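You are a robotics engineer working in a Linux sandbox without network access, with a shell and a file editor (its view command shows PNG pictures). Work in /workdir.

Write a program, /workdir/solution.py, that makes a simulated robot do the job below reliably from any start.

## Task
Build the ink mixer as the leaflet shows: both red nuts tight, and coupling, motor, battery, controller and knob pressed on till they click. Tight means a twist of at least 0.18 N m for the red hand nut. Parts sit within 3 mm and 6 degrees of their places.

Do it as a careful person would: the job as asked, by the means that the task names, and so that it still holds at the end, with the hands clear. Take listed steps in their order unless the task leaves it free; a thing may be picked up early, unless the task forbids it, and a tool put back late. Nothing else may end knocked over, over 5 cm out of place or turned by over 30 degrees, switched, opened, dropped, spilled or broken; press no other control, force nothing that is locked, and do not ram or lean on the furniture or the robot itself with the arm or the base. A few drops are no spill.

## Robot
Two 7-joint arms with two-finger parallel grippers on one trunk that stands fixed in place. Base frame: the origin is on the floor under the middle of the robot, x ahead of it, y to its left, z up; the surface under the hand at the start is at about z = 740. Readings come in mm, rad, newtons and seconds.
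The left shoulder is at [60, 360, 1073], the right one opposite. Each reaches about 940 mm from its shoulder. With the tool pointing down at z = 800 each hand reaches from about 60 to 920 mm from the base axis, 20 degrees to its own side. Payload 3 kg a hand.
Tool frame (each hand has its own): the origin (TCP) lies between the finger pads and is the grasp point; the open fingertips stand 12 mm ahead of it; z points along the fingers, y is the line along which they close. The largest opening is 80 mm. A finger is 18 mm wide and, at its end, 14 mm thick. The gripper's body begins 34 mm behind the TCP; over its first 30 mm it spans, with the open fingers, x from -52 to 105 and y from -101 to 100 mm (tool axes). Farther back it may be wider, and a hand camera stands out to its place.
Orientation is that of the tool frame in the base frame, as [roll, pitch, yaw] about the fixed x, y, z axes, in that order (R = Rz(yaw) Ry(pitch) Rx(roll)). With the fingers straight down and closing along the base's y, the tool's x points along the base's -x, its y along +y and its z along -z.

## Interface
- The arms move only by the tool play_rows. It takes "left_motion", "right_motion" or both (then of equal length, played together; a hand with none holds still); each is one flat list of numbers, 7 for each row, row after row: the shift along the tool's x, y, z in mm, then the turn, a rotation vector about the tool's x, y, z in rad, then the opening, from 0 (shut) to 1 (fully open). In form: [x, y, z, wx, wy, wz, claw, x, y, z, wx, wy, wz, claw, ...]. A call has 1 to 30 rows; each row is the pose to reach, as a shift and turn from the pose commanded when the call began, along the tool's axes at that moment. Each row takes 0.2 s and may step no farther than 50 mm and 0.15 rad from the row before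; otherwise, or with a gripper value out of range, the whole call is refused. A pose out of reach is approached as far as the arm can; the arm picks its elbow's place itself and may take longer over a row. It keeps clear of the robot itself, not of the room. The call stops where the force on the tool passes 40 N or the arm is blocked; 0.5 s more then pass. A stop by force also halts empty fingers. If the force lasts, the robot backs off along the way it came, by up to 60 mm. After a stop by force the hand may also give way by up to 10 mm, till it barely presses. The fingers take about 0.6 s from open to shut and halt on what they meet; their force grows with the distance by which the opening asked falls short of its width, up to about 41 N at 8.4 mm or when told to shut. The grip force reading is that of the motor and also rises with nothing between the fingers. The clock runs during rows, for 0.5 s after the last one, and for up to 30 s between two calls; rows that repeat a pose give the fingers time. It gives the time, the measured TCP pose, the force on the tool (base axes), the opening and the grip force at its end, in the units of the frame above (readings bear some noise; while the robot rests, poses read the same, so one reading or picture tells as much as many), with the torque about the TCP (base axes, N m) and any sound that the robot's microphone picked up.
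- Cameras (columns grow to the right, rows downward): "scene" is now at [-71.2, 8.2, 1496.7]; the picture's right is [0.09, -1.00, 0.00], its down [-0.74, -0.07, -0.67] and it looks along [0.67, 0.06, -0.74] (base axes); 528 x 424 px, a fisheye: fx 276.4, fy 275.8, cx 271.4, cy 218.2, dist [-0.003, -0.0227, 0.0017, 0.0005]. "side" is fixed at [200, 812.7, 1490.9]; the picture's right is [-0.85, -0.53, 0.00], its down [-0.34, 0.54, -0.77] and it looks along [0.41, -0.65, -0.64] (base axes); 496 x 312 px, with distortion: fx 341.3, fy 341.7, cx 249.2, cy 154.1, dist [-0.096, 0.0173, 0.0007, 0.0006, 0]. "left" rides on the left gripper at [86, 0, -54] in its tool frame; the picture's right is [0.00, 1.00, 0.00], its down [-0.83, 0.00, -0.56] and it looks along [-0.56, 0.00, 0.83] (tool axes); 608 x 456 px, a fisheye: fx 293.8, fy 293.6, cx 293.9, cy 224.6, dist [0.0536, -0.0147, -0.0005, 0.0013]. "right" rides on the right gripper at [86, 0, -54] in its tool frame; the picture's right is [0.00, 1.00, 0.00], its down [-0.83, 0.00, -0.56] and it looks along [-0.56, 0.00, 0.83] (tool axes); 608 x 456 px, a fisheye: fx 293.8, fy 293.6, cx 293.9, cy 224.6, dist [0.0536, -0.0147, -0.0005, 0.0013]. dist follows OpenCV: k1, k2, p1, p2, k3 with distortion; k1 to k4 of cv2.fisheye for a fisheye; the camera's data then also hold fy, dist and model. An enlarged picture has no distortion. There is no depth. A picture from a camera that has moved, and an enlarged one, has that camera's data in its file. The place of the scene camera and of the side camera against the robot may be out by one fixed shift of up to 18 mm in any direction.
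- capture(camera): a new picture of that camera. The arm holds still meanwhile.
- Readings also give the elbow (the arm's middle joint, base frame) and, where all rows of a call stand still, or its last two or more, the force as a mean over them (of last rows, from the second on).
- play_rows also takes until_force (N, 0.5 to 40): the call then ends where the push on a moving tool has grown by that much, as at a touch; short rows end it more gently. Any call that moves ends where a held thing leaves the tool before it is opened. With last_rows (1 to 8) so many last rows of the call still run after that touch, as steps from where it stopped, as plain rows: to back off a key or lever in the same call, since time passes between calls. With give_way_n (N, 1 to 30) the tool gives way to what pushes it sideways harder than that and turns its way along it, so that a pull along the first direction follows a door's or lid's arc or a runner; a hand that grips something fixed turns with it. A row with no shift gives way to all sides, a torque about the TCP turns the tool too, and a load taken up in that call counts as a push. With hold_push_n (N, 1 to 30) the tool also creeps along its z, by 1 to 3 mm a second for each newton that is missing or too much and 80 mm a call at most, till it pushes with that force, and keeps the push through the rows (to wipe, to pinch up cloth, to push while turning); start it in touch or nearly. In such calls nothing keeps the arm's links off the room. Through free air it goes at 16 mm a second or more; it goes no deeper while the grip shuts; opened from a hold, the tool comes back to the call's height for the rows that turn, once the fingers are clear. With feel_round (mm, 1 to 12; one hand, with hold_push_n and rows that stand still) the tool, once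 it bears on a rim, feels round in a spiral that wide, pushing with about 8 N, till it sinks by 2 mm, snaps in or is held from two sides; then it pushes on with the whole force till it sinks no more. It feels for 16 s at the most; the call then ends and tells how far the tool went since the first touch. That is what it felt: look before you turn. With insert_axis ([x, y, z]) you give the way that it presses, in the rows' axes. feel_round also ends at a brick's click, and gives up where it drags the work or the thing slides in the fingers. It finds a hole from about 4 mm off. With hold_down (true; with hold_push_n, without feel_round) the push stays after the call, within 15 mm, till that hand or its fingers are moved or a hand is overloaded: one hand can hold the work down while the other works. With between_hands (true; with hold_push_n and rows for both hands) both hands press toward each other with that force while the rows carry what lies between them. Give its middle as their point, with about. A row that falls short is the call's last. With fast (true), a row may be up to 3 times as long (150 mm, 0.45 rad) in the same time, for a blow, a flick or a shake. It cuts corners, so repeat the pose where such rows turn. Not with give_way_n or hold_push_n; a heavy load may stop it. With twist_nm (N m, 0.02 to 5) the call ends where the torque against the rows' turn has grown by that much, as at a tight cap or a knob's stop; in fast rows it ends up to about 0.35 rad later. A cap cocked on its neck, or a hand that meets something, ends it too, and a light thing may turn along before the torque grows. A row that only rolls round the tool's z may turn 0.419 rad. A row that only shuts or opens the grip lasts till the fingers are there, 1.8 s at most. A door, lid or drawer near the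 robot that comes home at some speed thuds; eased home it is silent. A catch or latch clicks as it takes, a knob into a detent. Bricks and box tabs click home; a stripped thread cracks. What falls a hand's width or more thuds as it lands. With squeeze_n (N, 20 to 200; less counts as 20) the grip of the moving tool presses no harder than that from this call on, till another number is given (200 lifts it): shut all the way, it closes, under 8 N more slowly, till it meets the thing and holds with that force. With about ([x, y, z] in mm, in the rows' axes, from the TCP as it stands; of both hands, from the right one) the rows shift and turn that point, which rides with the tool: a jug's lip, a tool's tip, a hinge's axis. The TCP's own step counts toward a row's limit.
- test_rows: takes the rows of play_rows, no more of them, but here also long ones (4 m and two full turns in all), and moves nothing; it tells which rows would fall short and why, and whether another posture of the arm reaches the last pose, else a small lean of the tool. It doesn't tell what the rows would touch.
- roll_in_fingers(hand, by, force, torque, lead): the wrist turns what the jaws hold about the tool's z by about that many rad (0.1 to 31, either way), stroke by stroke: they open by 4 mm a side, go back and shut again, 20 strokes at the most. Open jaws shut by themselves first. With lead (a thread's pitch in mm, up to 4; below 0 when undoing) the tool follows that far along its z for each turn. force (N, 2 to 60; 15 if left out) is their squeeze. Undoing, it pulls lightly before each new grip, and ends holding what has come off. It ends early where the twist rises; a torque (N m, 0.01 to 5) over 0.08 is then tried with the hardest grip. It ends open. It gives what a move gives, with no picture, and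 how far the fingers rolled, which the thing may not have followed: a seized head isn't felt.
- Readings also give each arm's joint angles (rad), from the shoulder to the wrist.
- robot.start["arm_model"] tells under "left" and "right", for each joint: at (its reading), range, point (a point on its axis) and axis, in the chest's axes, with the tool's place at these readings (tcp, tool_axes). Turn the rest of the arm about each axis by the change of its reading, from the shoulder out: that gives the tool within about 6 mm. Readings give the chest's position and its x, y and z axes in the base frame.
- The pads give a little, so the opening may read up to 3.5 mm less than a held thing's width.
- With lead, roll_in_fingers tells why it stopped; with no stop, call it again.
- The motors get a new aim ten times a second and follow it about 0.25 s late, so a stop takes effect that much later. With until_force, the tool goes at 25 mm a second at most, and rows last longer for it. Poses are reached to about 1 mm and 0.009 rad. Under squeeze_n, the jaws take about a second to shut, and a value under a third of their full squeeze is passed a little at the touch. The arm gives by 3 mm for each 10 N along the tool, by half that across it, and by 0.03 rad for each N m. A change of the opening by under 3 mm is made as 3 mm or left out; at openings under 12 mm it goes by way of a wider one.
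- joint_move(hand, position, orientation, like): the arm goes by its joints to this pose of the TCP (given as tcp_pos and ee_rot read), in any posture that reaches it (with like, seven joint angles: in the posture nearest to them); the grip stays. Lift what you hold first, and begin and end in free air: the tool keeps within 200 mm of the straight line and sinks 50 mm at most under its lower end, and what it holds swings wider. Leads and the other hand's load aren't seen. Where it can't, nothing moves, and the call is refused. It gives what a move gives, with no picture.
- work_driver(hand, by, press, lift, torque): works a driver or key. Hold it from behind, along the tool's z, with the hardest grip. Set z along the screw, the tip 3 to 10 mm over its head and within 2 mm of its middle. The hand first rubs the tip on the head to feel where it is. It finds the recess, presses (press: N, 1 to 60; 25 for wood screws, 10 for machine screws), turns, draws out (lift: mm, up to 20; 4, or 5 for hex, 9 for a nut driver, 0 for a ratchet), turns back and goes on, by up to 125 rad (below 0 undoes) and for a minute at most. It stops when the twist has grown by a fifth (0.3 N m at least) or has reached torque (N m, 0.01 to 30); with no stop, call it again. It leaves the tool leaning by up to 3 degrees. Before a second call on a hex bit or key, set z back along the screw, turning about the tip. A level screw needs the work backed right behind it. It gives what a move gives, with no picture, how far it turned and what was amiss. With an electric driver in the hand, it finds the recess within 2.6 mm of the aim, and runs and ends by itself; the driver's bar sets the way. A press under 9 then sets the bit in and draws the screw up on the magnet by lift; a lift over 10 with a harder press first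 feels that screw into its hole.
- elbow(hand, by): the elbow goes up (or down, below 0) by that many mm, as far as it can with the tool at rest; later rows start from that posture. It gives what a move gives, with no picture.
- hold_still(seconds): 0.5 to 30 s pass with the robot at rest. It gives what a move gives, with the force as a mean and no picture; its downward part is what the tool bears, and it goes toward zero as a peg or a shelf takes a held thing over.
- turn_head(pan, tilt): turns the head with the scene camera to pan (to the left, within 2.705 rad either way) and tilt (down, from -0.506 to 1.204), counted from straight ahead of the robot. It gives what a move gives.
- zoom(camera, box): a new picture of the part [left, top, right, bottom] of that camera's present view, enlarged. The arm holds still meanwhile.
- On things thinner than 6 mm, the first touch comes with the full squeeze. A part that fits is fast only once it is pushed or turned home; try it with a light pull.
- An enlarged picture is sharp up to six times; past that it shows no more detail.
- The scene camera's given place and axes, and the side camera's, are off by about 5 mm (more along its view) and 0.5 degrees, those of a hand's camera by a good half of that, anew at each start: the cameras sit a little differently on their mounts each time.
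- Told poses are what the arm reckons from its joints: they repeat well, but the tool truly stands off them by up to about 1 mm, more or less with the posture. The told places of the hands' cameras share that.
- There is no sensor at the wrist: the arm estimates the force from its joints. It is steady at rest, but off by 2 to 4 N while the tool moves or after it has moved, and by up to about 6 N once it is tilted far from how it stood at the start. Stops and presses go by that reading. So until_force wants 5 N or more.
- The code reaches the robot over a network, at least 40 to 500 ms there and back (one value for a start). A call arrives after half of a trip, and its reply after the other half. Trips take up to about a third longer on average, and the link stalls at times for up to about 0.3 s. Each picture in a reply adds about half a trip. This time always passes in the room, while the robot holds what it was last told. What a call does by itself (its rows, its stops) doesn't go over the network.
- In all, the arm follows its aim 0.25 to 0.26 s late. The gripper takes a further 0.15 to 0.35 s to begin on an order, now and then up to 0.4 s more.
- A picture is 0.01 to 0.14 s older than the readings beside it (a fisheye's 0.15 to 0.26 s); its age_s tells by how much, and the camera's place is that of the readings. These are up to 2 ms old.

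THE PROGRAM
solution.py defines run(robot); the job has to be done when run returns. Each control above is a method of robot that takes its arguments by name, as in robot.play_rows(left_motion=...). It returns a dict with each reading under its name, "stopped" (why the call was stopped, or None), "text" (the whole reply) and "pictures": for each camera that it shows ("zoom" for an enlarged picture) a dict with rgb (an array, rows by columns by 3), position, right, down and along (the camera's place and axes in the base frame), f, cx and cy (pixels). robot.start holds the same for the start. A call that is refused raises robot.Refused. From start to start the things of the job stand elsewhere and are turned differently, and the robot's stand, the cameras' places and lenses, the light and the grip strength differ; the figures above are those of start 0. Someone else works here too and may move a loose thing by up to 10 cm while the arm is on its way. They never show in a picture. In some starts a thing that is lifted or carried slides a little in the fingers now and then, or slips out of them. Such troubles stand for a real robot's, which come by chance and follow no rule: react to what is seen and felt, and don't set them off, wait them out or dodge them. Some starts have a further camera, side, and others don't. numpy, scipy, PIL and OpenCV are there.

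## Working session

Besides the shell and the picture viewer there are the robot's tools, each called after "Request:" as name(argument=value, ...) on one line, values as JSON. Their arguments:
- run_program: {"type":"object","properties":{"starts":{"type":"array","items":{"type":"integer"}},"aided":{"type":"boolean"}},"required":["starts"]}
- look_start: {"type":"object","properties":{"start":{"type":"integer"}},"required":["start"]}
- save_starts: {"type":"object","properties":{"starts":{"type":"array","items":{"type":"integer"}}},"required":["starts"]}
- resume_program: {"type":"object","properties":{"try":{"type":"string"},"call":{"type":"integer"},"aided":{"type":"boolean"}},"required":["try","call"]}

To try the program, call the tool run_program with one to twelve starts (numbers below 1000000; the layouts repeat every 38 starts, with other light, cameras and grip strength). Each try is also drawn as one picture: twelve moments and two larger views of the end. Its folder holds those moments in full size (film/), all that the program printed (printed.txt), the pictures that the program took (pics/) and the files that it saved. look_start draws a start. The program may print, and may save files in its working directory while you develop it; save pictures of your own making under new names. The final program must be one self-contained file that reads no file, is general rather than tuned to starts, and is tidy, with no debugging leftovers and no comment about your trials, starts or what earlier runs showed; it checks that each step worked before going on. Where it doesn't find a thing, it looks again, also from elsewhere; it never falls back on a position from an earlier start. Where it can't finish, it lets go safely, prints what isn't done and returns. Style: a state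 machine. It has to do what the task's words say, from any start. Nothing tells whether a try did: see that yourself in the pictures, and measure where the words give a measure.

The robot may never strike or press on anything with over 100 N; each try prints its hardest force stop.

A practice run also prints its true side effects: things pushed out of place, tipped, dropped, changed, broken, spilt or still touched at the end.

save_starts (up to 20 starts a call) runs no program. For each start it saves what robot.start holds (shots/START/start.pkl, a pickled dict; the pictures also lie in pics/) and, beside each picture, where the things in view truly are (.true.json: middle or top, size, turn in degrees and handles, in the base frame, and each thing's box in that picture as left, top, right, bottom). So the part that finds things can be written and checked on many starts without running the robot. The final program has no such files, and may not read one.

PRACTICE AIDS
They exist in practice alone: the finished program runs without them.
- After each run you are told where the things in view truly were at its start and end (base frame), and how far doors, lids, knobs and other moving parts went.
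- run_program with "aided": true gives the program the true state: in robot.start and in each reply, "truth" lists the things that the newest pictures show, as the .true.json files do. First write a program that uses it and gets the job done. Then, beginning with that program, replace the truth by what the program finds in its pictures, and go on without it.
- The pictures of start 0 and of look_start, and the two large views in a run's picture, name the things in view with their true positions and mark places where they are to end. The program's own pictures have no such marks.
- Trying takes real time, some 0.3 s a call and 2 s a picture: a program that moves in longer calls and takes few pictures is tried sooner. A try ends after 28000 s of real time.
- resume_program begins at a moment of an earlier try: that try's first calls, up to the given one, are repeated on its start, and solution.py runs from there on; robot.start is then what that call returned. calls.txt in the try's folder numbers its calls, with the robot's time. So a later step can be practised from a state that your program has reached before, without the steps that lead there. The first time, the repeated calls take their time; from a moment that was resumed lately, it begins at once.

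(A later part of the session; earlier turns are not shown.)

```bash
cd /workdir && cat src/50_job.py
```

```text
# ------------------------------------------------------------------ the job

class Builder:
    """The job as a state machine: each state does one thing and returns the next state."""

    def __init__(self, robot):
        self.link, self.steps = Link(robot), leaflet()
        self.bench = Bench([step.part for step in self.steps])
        self.planner = Planner(self.bench, [Arm(self.link, side) for side in ("left", "right")])
        self.scout = Scout(self.bench, self.planner)
        self.step = self.move = self.arm = self.hold = self.origin = self.shun = None
        self.staging = self.drawn = self.doubtful = False
        self.tries = Counter()

    def run(self):
        state = self.survey
        while state:
            state = state()

    @property
    def part(self):
        return self.step.part

    def count(self, what):
        """Counts one more try at something for this step."""
        self.tries[self.step, what] += 1
        return self.tries[self.step, what]

    def again(self, state, limit, otherwise=None):
        """A state once more, as long as this step has tries left for it."""
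        return state if self.count(state.__name__) <= limit else otherwise or self.give_up

    def seat(self, step, on="stand"):
        """The upright pose of a step's part on the stand, or on one of the parts before it."""
        thing, origin = next(((s.part, s.seat) for s in self.steps if s.name == on), (self.bench.stand, 0))
        keyed = thing if thing.kind.period > 6 else self.bench.stand
        return pose(place(thing.frame, step.seat - origin)) @ turn("z", heading(keyed.frame[:3, 0]))

    def done(self, step):
        """Whether a step's part was last seen in its place, and is fast there if it has to be."""
        seat, part = self.seat(step, step.socket), step.part
        error = local(seat, part.middle) - part.shape.centre
        askew = part.kind.angle(part.frame, seat) if part.kind.period > 3 else lean(part.frame)
        return length(error[:2]) < 2.6 and abs(error[2]) < 2.2 and askew < 0.09 and (step.fast or step.finish == "leave")

    def on_top(self, step):
        """Whether a step's part is in its place with no later one right over it."""
        later = self.steps[self.steps.index(step) + 1:]
        return step.part.fitted and not any(each.part.fitted and (each.seat == step.seat)[:2].all() for each in later)

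    # -------------------------------------------------------------- getting ready

    def survey(self):
        count = self.tries[None, "survey"]
        if not self.bench.read_survey(self.scout.survey((-40 * count, 50 * count))):
            return self.again(self.survey, 2)
        return self.next_step

    def next_step(self):
        self.listen()
        self.step = self.shun = None
        if not self.drawn:
            return self.clear_lane
        if self.doubtful:
            return self.review
        left = [step for step in self.steps if not step.part.fitted] or [step for step in self.steps if step.shaken and self.on_top(step)]
        if not left:
            return self.finish
        self.step = left[0]
        return self.press_home if self.part.fitted else self.locate

    def in_the_way(self, points, margin):
        """The other steps whose loose parts lie near some points and may yet be moved, the nearest first."""
        near = {step: gaps(step.part.points, points).min() for step in self.steps
                if step.part in self.bench.loose() and step is not self.step and self.tries[step, "clear"] < 2}
        return sorted((step for step in near if near[step] < margin), key=near.get)

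    def clear(self, step, points):
        """Turns to a step's part, to lay it down away from some points."""
        self.step, self.shun = step, points
        self.count("clear")
        return self.locate

    def clear_lane(self):
        """Takes away the parts that keep the stand from being drawn near, where that pays."""
        tool = self.planner.hook()[1]
        if tool is not None:
            lane, gain = self.planner.lane(tool)
            steps = self.in_the_way(lane, 25)
            if steps and gain > 2 * len(steps):
                return self.clear(steps[0], lane)
        return self.draw_stand

    def draw_stand(self):
        """Slides the stand in short strides to where both arms reach it, with the fingers hooked in its ring."""
        (arm, tool), stand = self.planner.hook(), self.bench.stand
        shifts = () if tool is None else self.planner.stand_route(tool)[0]
        if len(shifts) < 4:
            return self.tune_cameras
        self.scout.call_up(arm)
        arm.travel(shift(z=120) @ tool, self.bench.relief(), opening=HOOK)
        seen = self.bench.track_mixer([arm.zoom(stand.points, 0)])
        if seen and arm.misses(shift(z=120) @ tool) < 6:
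            hook = pose(place(stand.frame, RING), tool[:3, :3])
            if arm.move(shift(z=40) @ hook, GENTLE) and arm.move(hook, until_force=10):
                arm.jaws(HOOK + 8)
                arm.jaws(HOOK + 15)
                before = arm.tool
                for stride in np.diff(shifts, axis=0):
                    if not arm.move(pose(stride) @ arm.tool, pace=0.13):
                        break
                self.bench.shift_mixer(pose((arm.tool - before)[:3, 3] * (1, 1, 0)))
                arm.jaws(HOOK)
            arm.lift(hook[2, 3] + 120 - arm.tool[2, 3], rest=2)
            seen = self.bench.track_mixer([arm.zoom(stand.points, 10)], reaches=(8, 4, 2, 1), turns=np.linspace(-0.3, 0.3, 7))
        if not seen and not self.scout.find_mixer():
            return self.give_up
        if length(place(stand.frame, RING) - tool[:3, 3] - shifts[-1]) < 30:
            return self.tune_cameras
        self.planner.failed.append(tool)
        return self.again(self.draw_stand, 2, self.tune_cameras)

    def tune_cameras(self):
        self.drawn = self.scout.tune_cameras()
        if self.drawn:
            return self.next_step
        return self.again(self.draw_stand, 4) if self.scout.find_mixer() else self.give_up

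    # -------------------------------------------------------------- fetching a part

    def locate(self):
        if self.part.frame is None or not self.scout.locate(self.part):
            return self.again(self.search, 8)
        self.part.fitted = self.done(self.step)
        return self.next_step if self.part.fitted else self.again(self.plan, 14)

    def search(self):
        """Looks round the part's last place, and if that is no help, over the whole table."""
        part, count = self.part, self.tries[self.step, "search"]
        if part.frame is None or count % 3 == 0:
            pictures = self.scout.survey((-25 * (count % 4), 40 * (count % 3 - 1)))
        else:
            pictures = self.scout.look_round(part)
        if count == 5:
            part.not_at = []
        self.bench.review(part, pictures)
        return self.next_step

    def plan(self):
        """Finds a way to the part's seat, or else to a spot from where there will be one."""
        seat = self.seat(self.step, self.step.socket)
        self.move = self.planner.to_seat(self.step, seat) if self.shun is None else None
        self.staging = self.move is None
        if self.staging:
            self.move = self.planner.to_free_spot(self.part, seat, self.shun)
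        if self.move:
            return self.pick
        return self.again(self.make_room, 4) if self.shun is None else self.next_step

    def make_room(self):
        """Turns to a loose neighbour of a part that can't be taken."""
        steps = self.in_the_way(self.part.points, 90)
        return self.clear(steps[0], self.part.points) if steps else self.again(self.search, 8)

    def pick(self):
        part, move = self.part, self.move
        self.arm = arm = move.arm
        self.scout.call_up(arm)
        opening = move.grip.width + 2 * PICK_GAP
        if not arm.travel(shift(z=40) @ part.frame @ move.grasp, self.bench.relief(), opening=opening):
            return self.pick_failed
        seen = fit(part.shape, part.frame, [arm.zoom(part.points)], (3, 1.5, 0.8), (5, 5, 0.3, 0.003, 0.003, 0.02),
                   self.bench.others(part))
        if seen.share < 0.4:
            return self.pick_failed
        part.frame = self.origin = seen.frame
        grasp = part.frame @ move.grasp
        if not (arm.move(shift(z=12) @ grasp, until_force=10) and arm.move(grasp, rest=1, until_force=10)):
            return self.pick_failed
        error = inverse(arm.tool) @ grasp
        arm.jaws(0, squeeze_n=200)
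        if abs(arm.width - move.grip.width + 1) > 3.5:
            arm.jaws(opening)
            return self.pick_failed
        self.hold = shift(error[0, 3], 0, error[2, 3]) @ turn("y", vector_of(error)[1]) @ inverse(move.grasp)
        if self.step.finish == "screw" and length((part.frame - self.seat(self.step))[:2, 3]) < 4:
            return self.unscrew
        arm.lift(20, pace=0.5)
        return self.set_down if self.staging else self.carry

    def pick_failed(self):
        self.planner.failed.append(self.part.frame @ self.move.grasp)
        self.arm.lift(40, pace=0.5)
        return self.locate if self.count("pick") % 2 else self.again(self.search, 8)

    def unscrew(self):
        """Takes a nut that sits badly off its post again."""
        for _ in range(5):
            if self.link.call("roll_in_fingers", hand=self.arm.side, by=-31, lead=-LEAD, force=40)["stopped"]:
                break
        self.arm.jaws(0)
        return self.carry if self.arm.lift(20, pace=0.1, until_force=15) else self.release

    # -------------------------------------------------------------- carrying a part

    @property
    def holding(self):
        return self.arm.width > self.move.grip.width / 2

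    def tool_for(self, frame):
        return frame @ inverse(self.hold)

    def bring(self, frame):
        """Carries the held part to a pose in free air. Tells whether it got there."""
        load = place(self.hold, self.part.shape.points)
        return self.holding and self.arm.travel(self.tool_for(frame), self.bench.relief(self.part), load) and self.holding

    def measure_hold(self, picture):
        """Refits the part in the fingers, where it may have slid or swung. Tells whether it was seen there."""
        tool, fits = self.arm.tool, []
        for slide in (0, 5, 10, 16):
            for angle in (0, -0.2, 0.2):
                seen = fit(self.part.shape, shift(z=-slide) @ tool @ turn("y", angle) @ self.hold, [picture], (4, 2, 1, 0.7),
                           (1.5, 0.15, 1.5, 0.004, 0.03, 0.004), axes=tool[:3, :3])
                fits.append((seen.evidence - (3 + 0.02 * seen.extent) * bool(slide or angle), seen))
        seen = max(fits, key=lambda each: each[0])[1]
        if seen.share > 0.35:
            self.hold = inverse(tool) @ seen.frame
        self.part.frame = tool @ self.hold
        return seen.share > 0.35

    def let_go(self):
        self.part.frame = self.arm.tool @ self.hold
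        self.arm.jaws(self.move.grip.width + 2 * RELEASE_GAP)
        self.hold = None
        self.arm.lift(30, pace=0.5)

    def lay(self, goal):
        """Lays the held part down by feel. Tells whether it could."""
        arm = self.arm
        if not self.bring(shift(z=25) @ goal):
            return False
        self.measure_hold(arm.zoom(place(arm.tool @ self.hold, self.part.shape.points)))
        if arm.move(self.tool_for(shift(z=5) @ goal), until_force=8):
            arm.move(self.tool_for(shift(z=-4) @ goal), pace=0.05, until_force=5)
        self.let_go()
        self.part.frame = goal
        return True

    def set_down(self):
        return self.next_step if self.lay(self.move.goal) else self.put_back

    def put_back(self):
        """Gives up this hold: the part goes back to where it lay, unless it has slipped out."""
        if self.holding:
            self.planner.failed += [self.move.goal @ self.move.grasp] * (not self.doubtful)
            if self.lay(self.origin):
                return self.next_step
        return self.again(self.put_back, 6) if self.holding else self.dropped

    def dropped(self):
        below = self.arm.tool[:3, 3]
        self.part.frame, self.hold = shift(*below[:2], self.bench.relief(self.part).at(below)), None
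        return self.again(self.search, 8)

    # -------------------------------------------------------------- fitting a part

    def goal(self, on):
        """The step's seat on a thing, turned as the held part will come."""
        seat, period = self.seat(self.step, on), self.part.kind.period
        spin = heading((inverse(seat) @ self.move.goal)[:3, 0])
        return seat @ turn("z", period * round(spin / period) if period > 3 else spin)

    def rim(self):
        """How far above its seat the part can first touch something."""
        return -self.bench.relief(self.part).grown(4).room(self.goal(self.step.guide)[None], self.part.shape.skin)[0]

    def carry(self):
        """Brings the part over its place and measures both in one picture."""
        arm, part, step = self.arm, self.part, self.step
        heights = [self.rim() + 20]
        if step.seat[2] + heights[0] < 96:
            heights.insert(0, 135 - step.seat[2])
        for height in heights:
            if not self.bring(shift(z=height) @ self.goal(step.guide)):
                return self.put_back
            held = place(arm.tool @ self.hold, part.shape.points)
            picture = arm.zoom(np.vstack([held, held - 40 * UP]), 25)
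            if not self.measure_hold(picture):
                return self.put_back
            self.listen()
            self.doubtful |= not self.bench.track_mixer([picture])
            if self.doubtful:
                return self.put_back
        end = self.tool_for(shift(z=step.drop) @ self.goal(step.socket))
        return self.insert if self.planner.allows(arm, end, part, arm.width + RELEASE_GAP) else self.put_back

    def lower(self, goal, slack, feels=0):
        """Lowers the part to a goal, feeling for the way where it catches, and at least so often. Tells whether it got there."""
        arm = self.arm
        for felt in range(3):
            arm.move(self.tool_for(shift(z=-1) @ goal), until_force=7)
            if felt >= feels and (arm.tool @ self.hold - goal)[2, 3] < slack:
                return True
            if felt == 2 or not self.holding:
                return False
            arm.push(10, feel_round=4)
            goal = shift(*(arm.tool @ self.hold - goal)[:2, 3]) @ goal

    def insert(self):
        arm, step, rim = self.arm, self.step, self.rim()
        entry = self.goal(step.guide)
        slack = dict(leave=3 + step.drop, screw=rim - 1.5, press=rim - 2)[step.finish]
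        self.listen()
        step.fast = False
        arm.move(self.tool_for(shift(z=rim + 4) @ entry), pace=0.1, rest=1, until_force=10)
        entered = step.guide == step.socket or self.lower(shift(z=rim - 14) @ entry, 3)
        if entered and self.lower(self.goal(step.socket), slack, step.finish == "screw"):
            return dict(leave=self.release, screw=self.screw, press=self.press)[step.finish]
        if not self.holding:
            return self.release
        arm.lift(max(rim + 10 - (arm.tool @ self.hold - entry)[2, 3], 10), pace=0.2)
        return self.carry if self.count("insert") % 3 else self.put_back

    def screw(self):
        """Turns the nut till the twist tells that it is tight, asking for a little less where the pads slip."""
        for torque in (0.3, 0.3, 0.3, 0.29, 0.26, 0.23):
            stopped = self.link.call("roll_in_fingers", hand=self.arm.side, by=31, lead=LEAD, torque=torque)["stopped"]
            self.step.fast = "torque" in (stopped or "")
            if self.step.fast or not self.holding:
                break
        return self.release

    def listen(self, step=None):
        """Takes in the sounds heard so far: a click is a step's own, a pop may have been any pressed part."""
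        for sound in self.link.sounds:
            if step:
                step.fast = sound != "pop"
            for each in self.steps:
                if sound == "pop" and each.finish == "press" and each.part.fitted:
                    each.shaken = self.doubtful = True
        self.link.sounds = []

    def bear_down(self):
        """Presses straight down till the part clicks, the second time harder."""
        for force in (30, 35):
            self.arm.lift(-24, pace=0.03, until_force=force)
            self.listen(self.step)
            if self.step.fast:
                break

    def press(self):
        self.bear_down()
        return self.release

    def release(self):
        self.let_go()
        self.part.frame = self.goal(self.step.socket)
        return self.check

    def check(self):
        step, part = self.step, self.part
        found = self.scout.inspect(self.arm, part)
        if found is None:
            return self.review
        if found.share < (0.3 if step.fast else 0.4):
            part.fitted = False
            return self.locate
        part.frame, off = found.frame, (found.frame - self.seat(step, step.socket))[:3, 3]
        part.fitted = self.done(step)
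        if part.fitted:
            self.doubtful |= all(each.fitted for each in self.bench.parts)
            return self.next_step
        if step.finish != "screw" and length(off[:2]) < 3 and off[2] < 10 and lean(part.frame) < 0.15:
            return self.again(self.press_home, 2, self.locate)
        return self.locate

    def press_home(self):
        """Presses on a part from above with the fingertips: lightly, unless it has to click."""
        self.step.shaken = False
        self.arm, tool = self.planner.press_point(self.part)
        if tool is None:
            return self.next_step if self.part.fitted else self.locate
        self.scout.call_up(self.arm)
        if self.arm.travel(shift(z=8) @ tool, self.bench.relief(), opening=HOOK):
            self.arm.lift(-16, pace=0.1, until_force=8)
            if self.step.finish == "press":
                self.bear_down()
            self.arm.lift(30, pace=0.5)
        return self.check

    # -------------------------------------------------------------- ending

    def review(self):
        """Looks over the mixer. A part on top that isn't seen in its place is looked at again."""
        bench, tops = self.bench, [step.part for step in self.steps if self.on_top(step)]
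        if self.count("review") > 12:
            return self.give_up
        peak = max(bench.mixer, key=lambda thing: thing.points[:, 2].max())
        pictures = self.scout.tour(self.planner.nearest(peak.middle), peak, 3, 200, 60)
        if not (bench.track_mixer(pictures) or bench.track_mixer(pictures, doubted=tops)):
            return self.review if self.scout.find_mixer() else self.give_up
        for part in tops:
            seen = appraise(part.kind, part.frame, pictures, bench.others(part), reaches=(2, 1))
            part.fitted = seen.views < 0.8 or seen.share > 0.4 and length((seen.frame - part.frame)[:3, 3]) < 2.5
        self.doubtful = False
        return self.next_step

    def give_up(self):
        if self.hold is not None and self.holding:
            self.lay(self.origin)
        print("Not done:", ", ".join(step.name for step in self.steps if not step.part.fitted))
        return self.finish

    def finish(self):
        self.scout.call_up(None)
        return None


def run(robot):
    Builder(robot).run()
```

```bash
cd /workdir && cat src/25_bench.py
```

```text
# ------------------------------------------------------------------ the bench

BALL = 65.0


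class Thing:
    """Something on the table. frame is None while its place is unknown.

    not_at are the places where a close look didn't find it.
    """

    def __init__(self, name, frame=None):
        self.name, self.kind, self.frame = name, KINDS[name], frame
        self.shape, self.fitted, self.not_at = self.kind.shape, False, []

    @property
    def middle(self):
        return place(self.frame, self.shape.centre)

    @property
    def points(self):
        return place(self.frame, self.shape.points)


class Relief:
    """A map of heights over the table."""

    CELL, CORNER, SIZE = 2.0, np.array([150.0, -800.0]), (500, 900)

    def __init__(self, heights):
        self.heights = heights

    @classmethod
    def cells(cls, points):
        cells = ((points[..., :2] - cls.CORNER) / cls.CELL).astype(int)
        return cells[..., 0].clip(0, cls.SIZE[0] - 1), cells[..., 1].clip(0, cls.SIZE[1] - 1)

    @classmethod
    def grid(cls, step):
        """Points on the table, step mm apart."""
        x, y = np.mgrid[step / 2:cls.SIZE[0] * cls.CELL:step, step / 2:cls.SIZE[1] * cls.CELL:step]
        return np.dstack([x + cls.CORNER[0], y + cls.CORNER[1], np.full(x.shape, TABLE)])

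    @classmethod
    def depths(cls, mask):
        """A map of how far each cell lies inside a mask."""
        return cls(cls.CELL * cv2.distanceTransform(mask.astype(np.uint8), cv2.DIST_L2, 3))

    def at(self, points):
        return self.heights[self.cells(points)]

    def grown(self, margin):
        size = 2 * int(round(margin / self.CELL)) + 1
        return Relief(cv2.dilate(self.heights, cv2.getStructuringElement(cv2.MORPH_ELLIPSE, (size, size))))

    @cached_property
    def under_ball(self):
        """How high the centre of a ball on the relief is, on a coarser grid."""
        x, y = np.mgrid[-8:9, -8:9] * 4 * self.CELL
        squares = BALL ** 2 - x ** 2 - y ** 2
        coarse = cv2.dilate(self.heights, np.ones((9, 9), np.uint8))[2::4, 2::4]
        return grey_dilation(coarse, footprint=squares > 0, structure=np.sqrt(np.abs(squares)))

    def ball_room(self, centres):
        """For each set of balls, how far it stays above the relief."""
        x, y = self.cells(centres)
        return (centres[..., 2] - self.under_ball[x // 4, y // 4]).min(-1)

    def room(self, frames, points):
        """For each frame, how far the points that ride with it stay above the relief."""
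        rooms = []
        for some in np.array_split(frames.astype(np.float32), 1 + len(frames) * len(points) // 500000):
            placed = points.astype(np.float32) @ some[:, :3, :3].transpose(0, 2, 1) + some[:, None, :3, 3]
            rooms.append((placed[..., 2] - self.at(placed)).min(1))
        return np.concatenate(rooms)


class Bench:
    """What is known about the table and the things on it."""

    WOOD = np.array([0.18, 0.22], np.float32)

    def __init__(self, parts):
        self.stand, self.parts, self.fixtures = Thing("stand", np.eye(4)), parts, []
        self.clutter = np.full(Relief.SIZE, TABLE, np.float32)
        self.top = np.ones(Relief.SIZE, bool)

    def things(self, *without):
        return [t for t in (self.stand, *self.fixtures, *self.parts) if t.frame is not None and t not in without]

    def loose(self, *without):
        return [part for part in self.parts if part.frame is not None and not part.fitted and part not in without]

    def others(self, *without):
        """The things that may hide others, as (shape, frame)."""
        return [(t.shape, t.frame) for t in self.things(*without) if t.name != "board"]

    def relief(self, *without):
        heights = self.clutter.copy()
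        for thing in self.things(*without):
            points = place(thing.frame, thing.shape.skin)
            np.maximum.at(heights, Relief.cells(points), points[:, 2].astype(np.float32))
        return Relief(heights)

    def spots(self, step, *without):
        """Places where a thing may lie, on each level that is near."""
        grid = Relief.grid(step).reshape(-1, 3)
        grid = grid[cv2.erode(self.top.astype(np.uint8), np.ones((15, 15), np.uint8))[Relief.cells(grid)] > 0]
        heights = self.relief(*self.loose(), *without).heights
        square = np.ones((int(1.5 * step / Relief.CELL),) * 2, np.uint8)
        level = cv2.morphologyEx(heights, cv2.MORPH_OPEN, np.ones((9, 9), np.uint8))
        low, high = (Relief(each(level, square)).at(grid) for each in (cv2.erode, cv2.dilate))
        return np.vstack([np.c_[grid[:, :2], low], np.c_[grid[:, :2], high][high > low + 3]])

    def read_survey(self, pictures):
        """Calibrates the cameras and maps everything that the pictures of a survey show."""
        cameras = list(dict.fromkeys(picture.camera for picture in pictures))
        for camera in cameras:
            ratios = [p.ratios[p.clear][::7] for p in pictures if p.camera is camera]
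            camera.grey = np.median(np.vstack(ratios), 0) - self.WOOD
        if not self.find_mixer(pictures):
            return False
        self.map_clutter(pictures)
        self.find_boards(pictures)
        self.find_parts([part for part in self.parts if not part.fitted], pictures)
        return True

    def find_mixer(self, pictures):
        """Searches for the stand, which is nearly the same from both ends. Tells whether it is in the pictures."""
        kind, grid = self.stand.kind, Relief.grid(48).reshape(-1, 3)
        guesses = search(kind, kind.stances(LEVEL, 12), tinted_spots(kind, grid, pictures), 8, pictures)
        return self.tune([guess @ turn("z", angle) for guess in guesses[:1] for angle in (0, np.pi)], pictures, (12, 8, 5, 3, 1.5))

    def tune(self, guesses, pictures, reaches):
        """Calibrates cameras on the mixer, from the best of some guesses at its pose. Tells whether it is there."""
        cameras, group = list(dict.fromkeys(picture.camera for picture in pictures)), self.group
        before, trials = [camera.mount for camera in cameras], []
        for guess in guesses:
            frame = calibrate([(group, guess)], pictures, reaches)[0]
            trials.append((fit(group, frame, pictures, reaches[-1:], ON_TABLE), [camera.mount for camera in cameras]))
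            for camera, mount in zip(cameras, before):
                camera.mount = mount
        best, mounts = max(trials, key=lambda trial: trial[0].share, default=(Fit(None), before))
        if best.share < 0.5:
            return False
        self.shift_mixer(best.frame @ inverse(self.stand.frame))
        for camera, mount in zip(cameras, mounts):
            camera.mount = mount
        return True

    def map_clutter(self, pictures):
        """Marks the table's top, and raises a mound over each large patch that isn't wood."""
        step = 5
        grid = Relief.grid(step)
        points, wood, say = grid.reshape(-1, 3), 0, 0
        for picture in pictures:
            tints = cv2.remap(picture.ratios, picture.pixels(grid).astype(np.float32), None, cv2.INTER_LINEAR)
            weight = (picture.shows(points) * (picture.scale(points) - 0.3).clip(0) ** 2).reshape(grid.shape[:2])
            wood, say = wood + weight * (length(tints - picture.camera.grey - self.WOOD) < 0.125), say + weight
        bare = cv2.blur(wood / (say + 1e-6), (3, 3)) > 0.45
        bare |= self.stand.shape.distance(local(self.stand.frame, grid + 5 * UP)) < 15
        foreign = cv2.morphologyEx((~bare).astype(np.uint8), cv2.MORPH_OPEN, np.ones((90 // step,) * 2, np.uint8))
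        front = int(np.median(bare.argmax(0)[bare.any(0)]))
        top = foreign == 0
        top[:front] = False
        foreign[:front + 3] = 0
        depth = step * cv2.distanceTransform(foreign * (say > 0.002), cv2.DIST_L2, 3)
        size = Relief.SIZE[::-1]
        self.clutter = cv2.resize(TABLE + np.minimum(3 * depth, 270), size)
        self.top = cv2.resize(top.astype(np.uint8), size, interpolation=cv2.INTER_NEAREST) > 0

    def fit_boards(self, spots, yaw, pictures):
        """Fits of the low boards that the parts come on, round the two likeliest spots."""
        kind = KINDS["board"]
        stances = np.array([turn("z", yaw + angle) for angle in np.radians(np.arange(-12, 13, 1.5))])
        return [max((appraise(kind, each[0], pictures, self.others(), reaches=(8, 4, 1.5), freedom=ON_TABLE)
                     for each in places(kind, group, 4, 8)), key=lambda each: each.share)
                for group in places(kind, search(kind, stances, spots, 4, pictures), 2, 290)]

    def note_boards(self, frames):
        """Sets the boards level on the table. The left one carries two pegs."""
        frames = [shift(*frame[:2, 3], TABLE) @ turn("z", heading(frame[:3, 0])) for frame in frames]
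        self.fixtures = [Thing("board", frame) for frame in frames] + [Thing("pegs", frame) for frame in frames if frame[1, 3] > 150]

    def find_boards(self, pictures):
        """Finds the boards, and calibrates the cameras on them and the mixer together."""
        self.fixtures, shape = [], KINDS["board"].shape
        boards = [(shape, each.frame) for each in self.fit_boards(self.spots(24, self.stand), 0, pictures) if each.share > 0.3]
        stand, *frames = calibrate([(self.group, self.stand.frame), *boards], pictures, (8, 5, 3, 1.5))
        self.shift_mixer(stand @ inverse(self.stand.frame))
        self.note_boards(frame for frame in frames if fit(shape, frame, pictures, (1.5,), ON_TABLE, self.others()).share > 0.45)

    def track_boards(self, pictures):
        """Follows boards that have been pushed."""
        grid, frames = Relief.grid(24).reshape(-1, 3), []
        for board in (thing for thing in self.fixtures if thing.name == "board"):
            still = appraise(board.kind, board.frame, pictures, self.others(), reaches=(1.5,), freedom=ON_TABLE)
            moved = self.fit_boards(grid[length(grid - board.middle) < 120], heading(board.frame[:3, 0]), pictures)[0]
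            frames.append(moved.frame if moved.share > 0.5 and moved.evidence > max(still.evidence, 0) + 80 else board.frame)
        self.note_boards(frames)

    def find_parts(self, parts, pictures, propped=None):
        """Gives each part the best of the poses found for its kind that no other thing has taken. One kind may be propped up."""
        for part in parts:
            part.frame = None
        spots, offers = self.spots(24), []
        spots = spots[sum(picture.shows(spots) * picture.say(spots) for picture in pictures) > 0.6]
        for name in dict.fromkeys(part.name for part in parts):
            kind = KINDS[name]
            near = spots if kind.tint is None else tinted_spots(kind, spots, pictures)
            guesses = search(kind, kind.stances(kind.rests + kind.leans * (kind is propped), 6), near, 4, pictures)
            for group in places(kind, guesses, 5, 20 + kind.shape.radius / 4):
                found = identify(kind, group, 3, pictures, reaches=(6, 3, 1.5))[0]
                if self.top[Relief.cells(place(found.frame, kind.shape.points))].mean() > 0.9:
                    offers.append((found, name))
        for found, name in sorted(offers, key=lambda offer: -offer[0].score):
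            part = next((part for part in parts if part.name == name and part.frame is None), None)
            if part and found.score > 0.22 and not self.taken(part, found.frame):
                part.frame = found.frame

    def review(self, lost, pictures):
        """Looks for a lost part, and for all other loose ones that aren't where they were."""
        self.track_boards(pictures)
        moved = [lost]
        for part in self.parts:
            if part is not lost and not part.fitted:
                seen = Fit(None) if part.frame is None else appraise(part.kind, part.frame, pictures, self.others(part, lost))
                if part.frame is None or seen.views > 1.5 and seen.share < 0.35:
                    moved.append(part)
        self.find_parts(moved, pictures, lost.kind)

    def taken(self, thing, frame):
        """Whether a pose would put a thing into another, or where it was seen not to be."""
        if any(length(spot - place(frame, thing.shape.centre)) < 12 for spot in thing.not_at):
            return True
        for other in self.things(thing, *self.fixtures):
            for a, b in (((thing.shape, frame), (other.shape, other.frame)), ((other.shape, other.frame), (thing.shape, frame))):
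                if (b[0].distance(local(b[1], place(a[1], a[0].inside))) < -1).mean() > 0.2:
                    return True
            if length(other.middle - place(frame, thing.shape.centre)) < 15:
                return True
        return False

    def recognise(self, part, pictures):
        """The best pose for a part near where it is expected, and the best one turned otherwise."""
        kind, others, reaches = part.kind, self.others(part), (5, 2.5, 1.2, 0.7)
        spots = self.spots(18, part)
        spots = spots[length((spots - part.middle)[:, :2]) < 26]
        spots = np.unique(np.vstack([spots, *(spots * (1, 1, 0) + level * UP for level in (TABLE, BOARD))]), axis=0)
        fits = [appraise(kind, part.frame, pictures, others, reaches=reaches)]
        for rests in (kind.rests, kind.leans):
            fits += identify(kind, search(kind, kind.stances(rests, 4), spots, 3, pictures), 5, pictures, others, reaches=reaches)
            best = max(fits, key=lambda each: each.evidence)
            if best.score > 0.42:
                break
        fits += [appraise(kind, best.frame @ kind.spun(*twin), pictures, others, reaches=reaches)
                 for twin in (("x", np.pi), ("y", np.pi), ("z", kind.period / 2))]
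        fits.sort(key=lambda each: -each.evidence)
        best = fits[0]
        if lean(best.frame) * kind.shape.radius < 1:
            best = appraise(kind, upright(best.frame, middles(kind, best.frame)), pictures, others, reaches=(1.2, 0.7), freedom=FLAT)
        rivals = [each for each in fits if kind.angle(each.frame, best.frame) > 0.6]
        return best, rivals[0] if rivals else Fit(None)

    @property
    def mixer(self):
        return [self.stand] + [part for part in self.parts if part.fitted]

    @property
    def group(self):
        return Group([(thing.shape, thing.frame) for thing in self.mixer])

    def shift_mixer(self, change):
        for thing in self.mixer:
            thing.frame = change @ thing.frame

    def track_mixer(self, pictures, reaches=(4, 2, 1, 0.7), turns=(0,), doubted=()):
        """Refits the stand, which may have turned, with all on it that isn't doubted. Tells whether the pictures bear it out."""
        level, members = upright(self.stand.frame, self.stand.middle), [thing for thing in self.mixer if thing not in doubted]
        group = Group([(thing.shape, thing.frame) for thing in members])
        found = max((fit(group, level @ turn("z", angle), pictures, reaches, (30, 30, 3, 0.004, 0.004, 0.3), self.others(*members))
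                     for angle in turns), key=lambda each: each.share)
        if found.share > 0.47:
            self.shift_mixer(found.frame @ inverse(self.stand.frame))
        return found.share > 0.47
```

```bash
cd /workdir && cat src/20_vision.py
```

```text
# ------------------------------------------------------------------ pictures and fitting

class Camera:
    """What is learnt about a camera: its true place against its told one, and how it shows grey."""

    def __init__(self):
        self.mount, self.grey = np.eye(4), np.zeros(2, np.float32)


class Picture:
    """One picture. blinds are the (shape, frame) of the hand's parts in it."""

    PAD = 60

    def __init__(self, data, camera, blinds=()):
        self.rgb = np.asarray(data["rgb"])
        axes = np.column_stack([data["right"], data["down"], data["along"]])
        self.told = pose(data["position"], Rotation.from_matrix(axes).as_matrix())
        self.camera, self.blinds = camera, list(blinds)
        self.focal = np.array([data["f"], data.get("fy", data["f"])], float)
        self.middle = np.array([data["cx"], data["cy"]], float)
        self.fisheye = np.array(data["dist"][:4], np.float32) if data.get("model") == "fisheye" else None
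        self.levels, self.votes = {}, {}

    @property
    def frame(self):
        return self.told @ self.camera.mount

    @property
    def eye(self):
        return self.frame[:3, 3]

    def bend(self, angle):
        if self.fisheye is None:
            return np.tan(np.minimum(angle, 1.5))
        return angle * (1 + angle ** 2 * np.polyval(self.fisheye[::-1], angle ** 2))

    def pixels(self, points):
        frame, focal, middle = (each.astype(np.result_type(points, np.float32)) for each in (self.frame, self.focal, self.middle))
        x, y, z = (frame[:3, :3].T @ (points.reshape(-1, 3).T - frame[:3, 3:])).reshape(3, *points.shape[:-1])
        off = np.sqrt(x * x + y * y) + 1e-9
        stretch = self.bend(np.arctan2(off, z)) / off
        return np.stack([middle[0] + focal[0] * stretch * x, middle[1] + focal[1] * stretch * y], -1)

    def rays(self, pixels):
        flat = (np.asarray(pixels, float) - self.middle) / self.focal
        angles = np.linspace(0, 1.45, 600)
        angle = np.interp(length(flat), self.bend(angles), angles)[..., None]
        return np.concatenate([unit(flat) * np.sin(angle), np.cos(angle)], -1) @ self.frame[:3, :3].T

    def on_level(self, pixels, z):
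        rays = self.rays(pixels)
        return self.eye + rays * (z - self.eye[2]) / np.minimum(rays[..., 2:], -1e-3)

    def scale(self, point):
        """Pixels for each mm at a point."""
        return self.focal[0] / length(point - self.eye)

    def frames(self, pixels, margin=4):
        inside = ((pixels > margin) & (pixels < np.array(self.rgb.shape[1::-1]) - 1 - margin)).all(-1)
        return inside if self.fisheye is None else inside & (length(pixels - self.middle) < 1.08 * self.focal[0])

    def shows(self, points, others=()):
        """Which points lie in the picture and behind neither a hand nor one of the others."""
        shown = self.frames(self.pixels(points))
        middle, eye = points.mean(0), self.eye
        spread = length(points - middle).max()
        for (shape, frame), grow in [(b, 1.5) for b in self.blinds] + [(o, -0.3) for o in others]:
            centre = place(frame, shape.centre)
            nearest = eye + (middle - eye) * np.clip(dot(centre - eye, middle - eye) / dot(middle - eye, middle - eye), 0, 1)
            if length(centre - nearest) < shape.radius + spread:
                shown &= ~shape.hides(local(frame, points), local(frame, eye), grow)
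        return shown

    def slopes(self, blur):
        """The colour gradients along columns and rows, scaled to the height of a step."""
        image = np.log(cv2.GaussianBlur(self.rgb.astype(np.float32), (0, 0), blur) + 40) * (0.5 + blur)
        return [cv2.Sobel(image, cv2.CV_32F, x, 1 - x, scale=0.125) for x in (1, 0)]

    def strength(self, pixels, across, blur):
        """How strong an edge runs through each pixel, square to the direction across."""
        blur, where, unity = half_octave(blur), pixels.astype(np.float32), np.float32(2 ** 13)
        if blur not in self.levels:
            self.levels[blur] = [(unity * slope).astype(np.int16) for slope in self.slopes(blur)]
        x, y = (cv2.remap(s, where, None, cv2.INTER_LINEAR, borderMode=cv2.BORDER_REPLICATE) / unity for s in self.levels[blur])
        c, s = across[..., :1].astype(np.float32), across[..., 1:].astype(np.float32)
        return np.maximum(length(c * x + s * y) - length(c * y - s * x), 0)

    @cached_property
    def clear(self):
        """A mask of the pixels that show the room."""
        rows, columns = self.rgb.shape[:2]
        pixels = np.mgrid[2:columns:4, 2:rows:4].T
        points = self.eye + 200 * self.rays(pixels.reshape(-1, 2))
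        return cv2.resize(self.shows(points).reshape(pixels.shape[:2]).astype(np.uint8), (columns, rows)) > 0

    @cached_property
    def ratios(self):
        logs = np.log(cv2.GaussianBlur(self.rgb.astype(np.float32), (0, 0), 1.0) + 5)
        return logs[..., :2] - logs[..., 1:]

    def likeness(self, tint, pixels=None):
        """How well pixels bear a tint, paled by glare or not, from 0 to 1."""
        tints = (self.ratios if pixels is None else sample(self.ratios, pixels)) - self.camera.grey
        depth = np.clip(dot(tints, tint) / (tint @ tint + 1e-9), 0.6, 1.5)
        return np.exp(-0.5 * (length(tints - depth[..., None] * tint) / (0.08 + 0.1 * length(tint) * depth)) ** 2)

    def say(self, points):
        """How much the picture counts at some points, by their nearness."""
        return np.clip((self.scale(points) - 0.45) / 0.4, 0, 1)

    def ballot(self, image):
        """Values from 0 to 1 as votes for or against, with a blank margin and none where the room is hidden."""
        return np.pad(((image - 0.4) * 100).astype(np.int8) * self.clear, self.PAD)

    def edge_votes(self, spread):
        """For eight directions, whether an edge runs that way within some pixels of each pixel."""
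        if spread not in self.votes:
            x, y = self.slopes(half_octave(spread / 2.5))
            xx, xy, yy = dot(x, x), dot(x, y), dot(y, y)
            disc = cv2.getStructuringElement(cv2.MORPH_ELLIPSE, (2 * int(spread * 0.6) + 1,) * 2)
            layers = []
            for angle in np.arange(8) * np.pi / 8:
                along = np.float32(np.cos(2 * angle)) * (xx - yy) / 2 + np.float32(np.sin(2 * angle)) * xy
                step = np.maximum(np.sqrt(np.abs((xx + yy) / 2 - along)) - 1.5 * np.sqrt(np.abs((xx + yy) / 2 + along)), 0) ** 2
                layers.append(self.ballot(cv2.GaussianBlur(cv2.dilate(step / (step + 0.05 ** 2), disc), (0, 0), spread / 2.5)))
            self.votes[spread] = np.array(layers)
        return self.votes[spread]


def half_octave(blur):
    return 2 ** (round(2 * np.log2(max(blur, 1))) / 2)


def sample(image, pixels):
    return cv2.remap(image, pixels.reshape(1, -1, 2).astype(np.float32), None, cv2.INTER_LINEAR)[0]


class Trace:
    """A shape's edge points in one picture, and the picture's edges within reach of each."""

    FAINT = 0.022

    def __init__(self, picture, shape, frame, reach, others):
        points, along, contour = shape.edges(local(frame, picture.eye))
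        points, along = place(frame, points), along @ frame[:3, :3].T
        across = np.cross(along, unit(points - picture.eye))
        keep = picture.shows(points, others) & (length(across) > 0.25)
        self.picture, self.points, self.across = picture, points[keep], unit(across[keep])
        self.extent = length(across[keep]) * shape.spacing
        self.contour = contour[keep]
        if len(self.points):
            self.search(along[keep], reach)

    def search(self, along, reach):
        picture = self.picture
        pixels = picture.pixels(self.points)
        normal = unit((picture.pixels(self.points + along) - pixels)[:, ::-1] * (1, -1))
        scale = dot(picture.pixels(self.points + self.across) - pixels, normal)
        normal, scale = normal * np.sign(scale)[:, None], np.abs(scale)
        self.grain = 1 / np.median(scale)
        span = max(reach / self.grain, 3)
        blur = max(1.0, span / 14)
        offsets = np.linspace(-span, span, 2 * int(span / (0.7 * blur)) + 3)
        line = pixels[:, None] + normal[:, None] * offsets[:, None]
        profile = picture.strength(line, normal[:, None], blur)
        before, here, after = profile[:, :-2], profile[:, 1:-1], profile[:, 2:]
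        peak = (here > before) & (here >= after)
        exact = 0.5 * (after - before) / np.maximum(2 * here - before - after, 1e-9)
        self.offsets = (offsets[1:-1] + np.where(peak, exact, 0) * (offsets[1] - offsets[0])) / scale[:, None]
        self.heights = np.where(peak, here ** 2 / (here ** 2 + self.FAINT ** 2), 0) * (0.5 + 0.5 * here / (here.max(1, keepdims=True) + 1e-9))

    def match(self, moved, width):
        """Where the edges pull points that have moved across by some mm, and how surely."""
        width = max(width, 0.8 * self.grain)
        pull = self.heights * np.exp(-0.5 * ((self.offsets - moved[:, None]) / width) ** 2)
        return dot(pull, self.offsets) / (pull.sum(1) + 1e-9), pull.max(1)


class Fit:
    """A pose, the share of its edges that the pictures bear out, and the evidence in mm of edge."""

    def __init__(self, frame, share=0.0, evidence=-np.inf, extent=0.0):
        self.frame, self.share, self.evidence, self.extent = frame, share, evidence, extent
        self.colour, self.views = 0.6, 0.0

    @property
    def score(self):
        return self.share * (0.6 + 0.4 * self.colour) * self.views / (self.views + 0.6)


FREE = (30, 30, 30, 0.6, 0.6, 0.6)
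FLAT = (30, 30, 4, 0.002, 0.002, 0.6)
ON_TABLE = (30, 30, 0.3, 0.001, 0.001, 0.6)


def settle(traces, levers, reach, trust, stiffness, gone, damping):
    """The step that lays traces on the pictures' edges, against a spring already stretched by gone."""
    step = np.zeros(len(gone))
    for width in reach * np.array([0.6, 0.5, 0.4, 0.3, 0.25, 0.2, 0.2]):
        system, pull = stiffness + damping, damping @ step - stiffness @ gone
        for trace, lever in zip(traces, levers):
            aim, sure = trace.match(lever @ step, width)
            weight = trust * sure * trace.extent * np.where(trace.contour, 1, 0.4) / max(width, trace.grain) ** 2
            system, pull = system + (lever.T * weight) @ lever, pull + lever.T @ (weight * aim)
        step = np.linalg.solve(system, pull)
    return step


def fit(shape, frame, pictures, reaches=(4, 1.5, 0.8), freedom=FREE, others=(), axes=np.eye(3)):
    """Moves a shape till its edges lie on those of the pictures.

    reaches are the search widths of the rounds; freedom is how far the pose may be off,
    along and about the axes.
    """
    stiffness = np.kron(np.eye(2), axes) / np.array(freedom, float) ** 2 @ np.kron(np.eye(2), axes.T)
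    gone = np.zeros(6)
    for reach in reaches:
        traces = [t for t in (Trace(p, shape, frame, reach, others) for p in pictures) if len(t.points)]
        if not traces:
            return Fit(frame)
        pivot = place(frame, shape.centre)
        levers = [np.c_[t.across, np.cross(t.points - pivot, t.across)] for t in traces]
        damping = np.diag(np.r_[np.ones(3) * 0.05, np.ones(3) * shape.radius ** 2] / reach ** 2)
        step = settle(traces, levers, reach, 0.2, stiffness, gone, damping)
        frame, gone = nudged(frame, step, pivot), gone + step
    sure = np.concatenate([t.match(lever @ step, 0.4)[1] for t, lever in zip(traces, levers)])
    extent = np.concatenate([t.extent * np.where(t.contour, 1, 0.5) for t in traces])
    return Fit(frame, dot(sure, extent) / extent.sum(), dot(sure - 0.4, extent), extent.sum())


def calibrate(things, pictures, reaches):
    """Fits the cameras' mounts together with the poses of some (shape, frame) that stand on the table."""
    cameras, frames = list(dict.fromkeys(p.camera for p in pictures)), [frame for _, frame in things]
    stiffness = np.diag(1 / np.array(ON_TABLE * len(things) + (3, 3, 3, 0.006, 0.006, 0.006) * len(cameras)) ** 2)
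    gone = np.zeros(len(stiffness))
    for reach in reaches:
        traces, levers = [], []
        pivots = [place(frame, shape.centre) for (shape, _), frame in zip(things, frames)]
        for index, picture in product(range(len(things)), pictures):
            trace = Trace(picture, things[index][0], frames[index], reach, ())
            if len(trace.points):
                lever = np.zeros((len(trace.points), len(things) + len(cameras), 6))
                lever[:, index] = np.c_[trace.across, np.cross(trace.points - pivots[index], trace.across)]
                across, points = trace.across @ picture.frame[:3, :3], local(picture.frame, trace.points)
                lever[:, len(things) + cameras.index(picture.camera)] = -np.c_[across, np.cross(points, across)]
                traces.append(trace)
                levers.append(lever.reshape(len(lever), -1))
        step = settle(traces, levers, reach, 0.03, stiffness, gone, np.zeros_like(stiffness))
        gone, steps = gone + step, step.reshape(-1, 6)
        frames = [nudged(*each) for each in zip(frames, steps, pivots)]
        for camera, change in zip(cameras, steps[len(things):]):
            camera.mount = camera.mount @ pose(change[:3], rotation_of(change[3:]))
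    return frames


def poll(kind, frames, offsets, picture, spread, votes, voters):
    """Adds to votes what a picture says of each pose at each offset, and to voters how much of a say it has."""
    shape, pad = kind.shape, picture.PAD
    centres = frames[:, :3, :3] @ shape.centre + frames[:, :3, 3]
    middles, weights = picture.pixels(centres), picture.say(centres)
    chosen = np.flatnonzero(picture.frames(middles, -0.5 * shape.radius) & (weights > 0))
    if not len(chosen):
        return
    layers = picture.edge_votes(int(np.clip(2 ** round(np.log2(spread * np.median(picture.scale(centres[chosen])))), 2, 16)))
    if kind.tint is not None:
        layers = np.concatenate([layers, picture.ballot(picture.likeness(kind.tint))[None]])
    rows, columns = layers.shape[1:]
    clear = np.pad(picture.clear, pad)
    for some in np.array_split(chosen, 1 + len(chosen) * len(offsets) // 6000):
        turned, origins = frames[some, :3, :3].transpose(0, 2, 1), frames[some, None, :3, 3]
        sketch = shape.sketches[((turned @ (picture.eye - centres[some])[..., None])[..., 0] @ SIGHTS.T).argmax(1)]
        points = sketch[..., :3] @ turned + origins
        pixels = picture.pixels(points)
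        layer = np.rint(heading(picture.pixels(points + sketch[..., 3:] @ turned) - pixels) * 8 / np.pi).astype(int) % 8
        if kind.tint is not None:
            pixels = np.concatenate([pixels, picture.pixels(shape.inside.astype(np.float32) @ turned + origins)], 1)
            layer = np.c_[layer, np.full((len(some), len(shape.inside)), 8)]
        x, y = np.moveaxis(np.rint(pixels + pad).clip(0, (columns - 1, rows - 1)).astype(int), -1, 0)
        drift = picture.pixels(centres[some, None] + np.eye(3)) - middles[some, None]
        moves = (np.rint(offsets @ drift) @ (1, columns)).astype(np.intp)
        places = ((layer * rows + y) * columns + x)[:, :, None] + moves[:, None]
        votes[some] += layers.take(places, mode="clip").sum(1, dtype=np.int16) * (weights[some, None] / 100 / x.shape[1])
        voters[some] += clear[y, x].mean(1) * weights[some]


def tinted_spots(kind, spots, pictures):
    """The spots near which most pictures show the kind's tint."""
    votes = np.zeros(len(spots))
    for picture in pictures:
        near = cv2.dilate(cv2.blur(picture.likeness(kind.tint) * picture.clear, (5, 5)), np.ones((41, 41)))
        points = spots + 10 * UP
        votes += (sample(near, picture.pixels(points)) - 0.4) * picture.shows(points) * picture.say(points)
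    return spots[votes > 0]


def search(kind, stances, spots, step, pictures):
    """Tries the stances on a grid of 6 x 6 steps round each spot. Gives poses, the likeliest first."""
    frames = np.repeat(stances[None].astype(np.float32), len(spots), 0)
    frames[..., :3, 3] += spots[:, None]
    frames = frames.reshape(-1, 4, 4)
    offsets = (np.mgrid[:6, :6, :1].reshape(3, -1).T - (2.5, 2.5, 0)) * step
    votes, voters = np.zeros((len(frames), len(offsets)), np.float32), np.full(len(frames), 0.7)
    for picture in pictures:
        poll(kind, frames, offsets, picture, 0.7 * step, votes, voters)
    frames[:, :3, 3] += offsets[votes.argmax(1)]
    return frames[np.argsort(-votes.max(1) / voters)[:20000]].astype(float)


def middles(kind, frames):
    return frames[..., :3, :3] @ kind.shape.centre + frames[..., :3, 3]


def places(kind, frames, count, apart):
    """Groups poses round the first few of them that lie some mm apart."""
    groups = []
    while len(frames) and len(groups) < count:
        near = length((middles(kind, frames) - middles(kind, frames[0]))[:, :2]) < apart
        groups.append(frames[near])
        frames = frames[~near]
    return groups


def appraise(kind, frame, pictures, others=(), **options):
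    """Fits a pose and scores it by its edges, its colour and how well it is seen."""
    pictures = [p for p in pictures if p.say(middles(kind, frame)) > 0.2]
    result = fit(kind.shape, frame, pictures, others=others, **options)
    if kind.reversible and result.frame[2, 2] < 0:
        result.frame = result.frame @ kind.spun("x", np.pi)
    if result.extent:
        inside = place(result.frame, kind.shape.inside)
        shown = np.array([p.shows(inside, others) * p.say(inside) for p in pictures])
        result.views = shown.mean(1).sum()
        if kind.tint is not None:
            result.colour = (shown * [p.likeness(kind.tint, p.pixels(inside)) for p in pictures]).sum() / (shown.sum() + 1)
    return result


def identify(kind, frames, count, pictures, others=(), **options):
    """Fits the first few differently turned poses of one place, the best first."""
    fits = []
    while len(frames) and len(fits) < count:
        fits.append(appraise(kind, frames[0], pictures, others, **options))
        frames = frames[kind.angle(frames, frames[0]) > 0.6]
    return sorted(fits, key=lambda each: -each.evidence)
```

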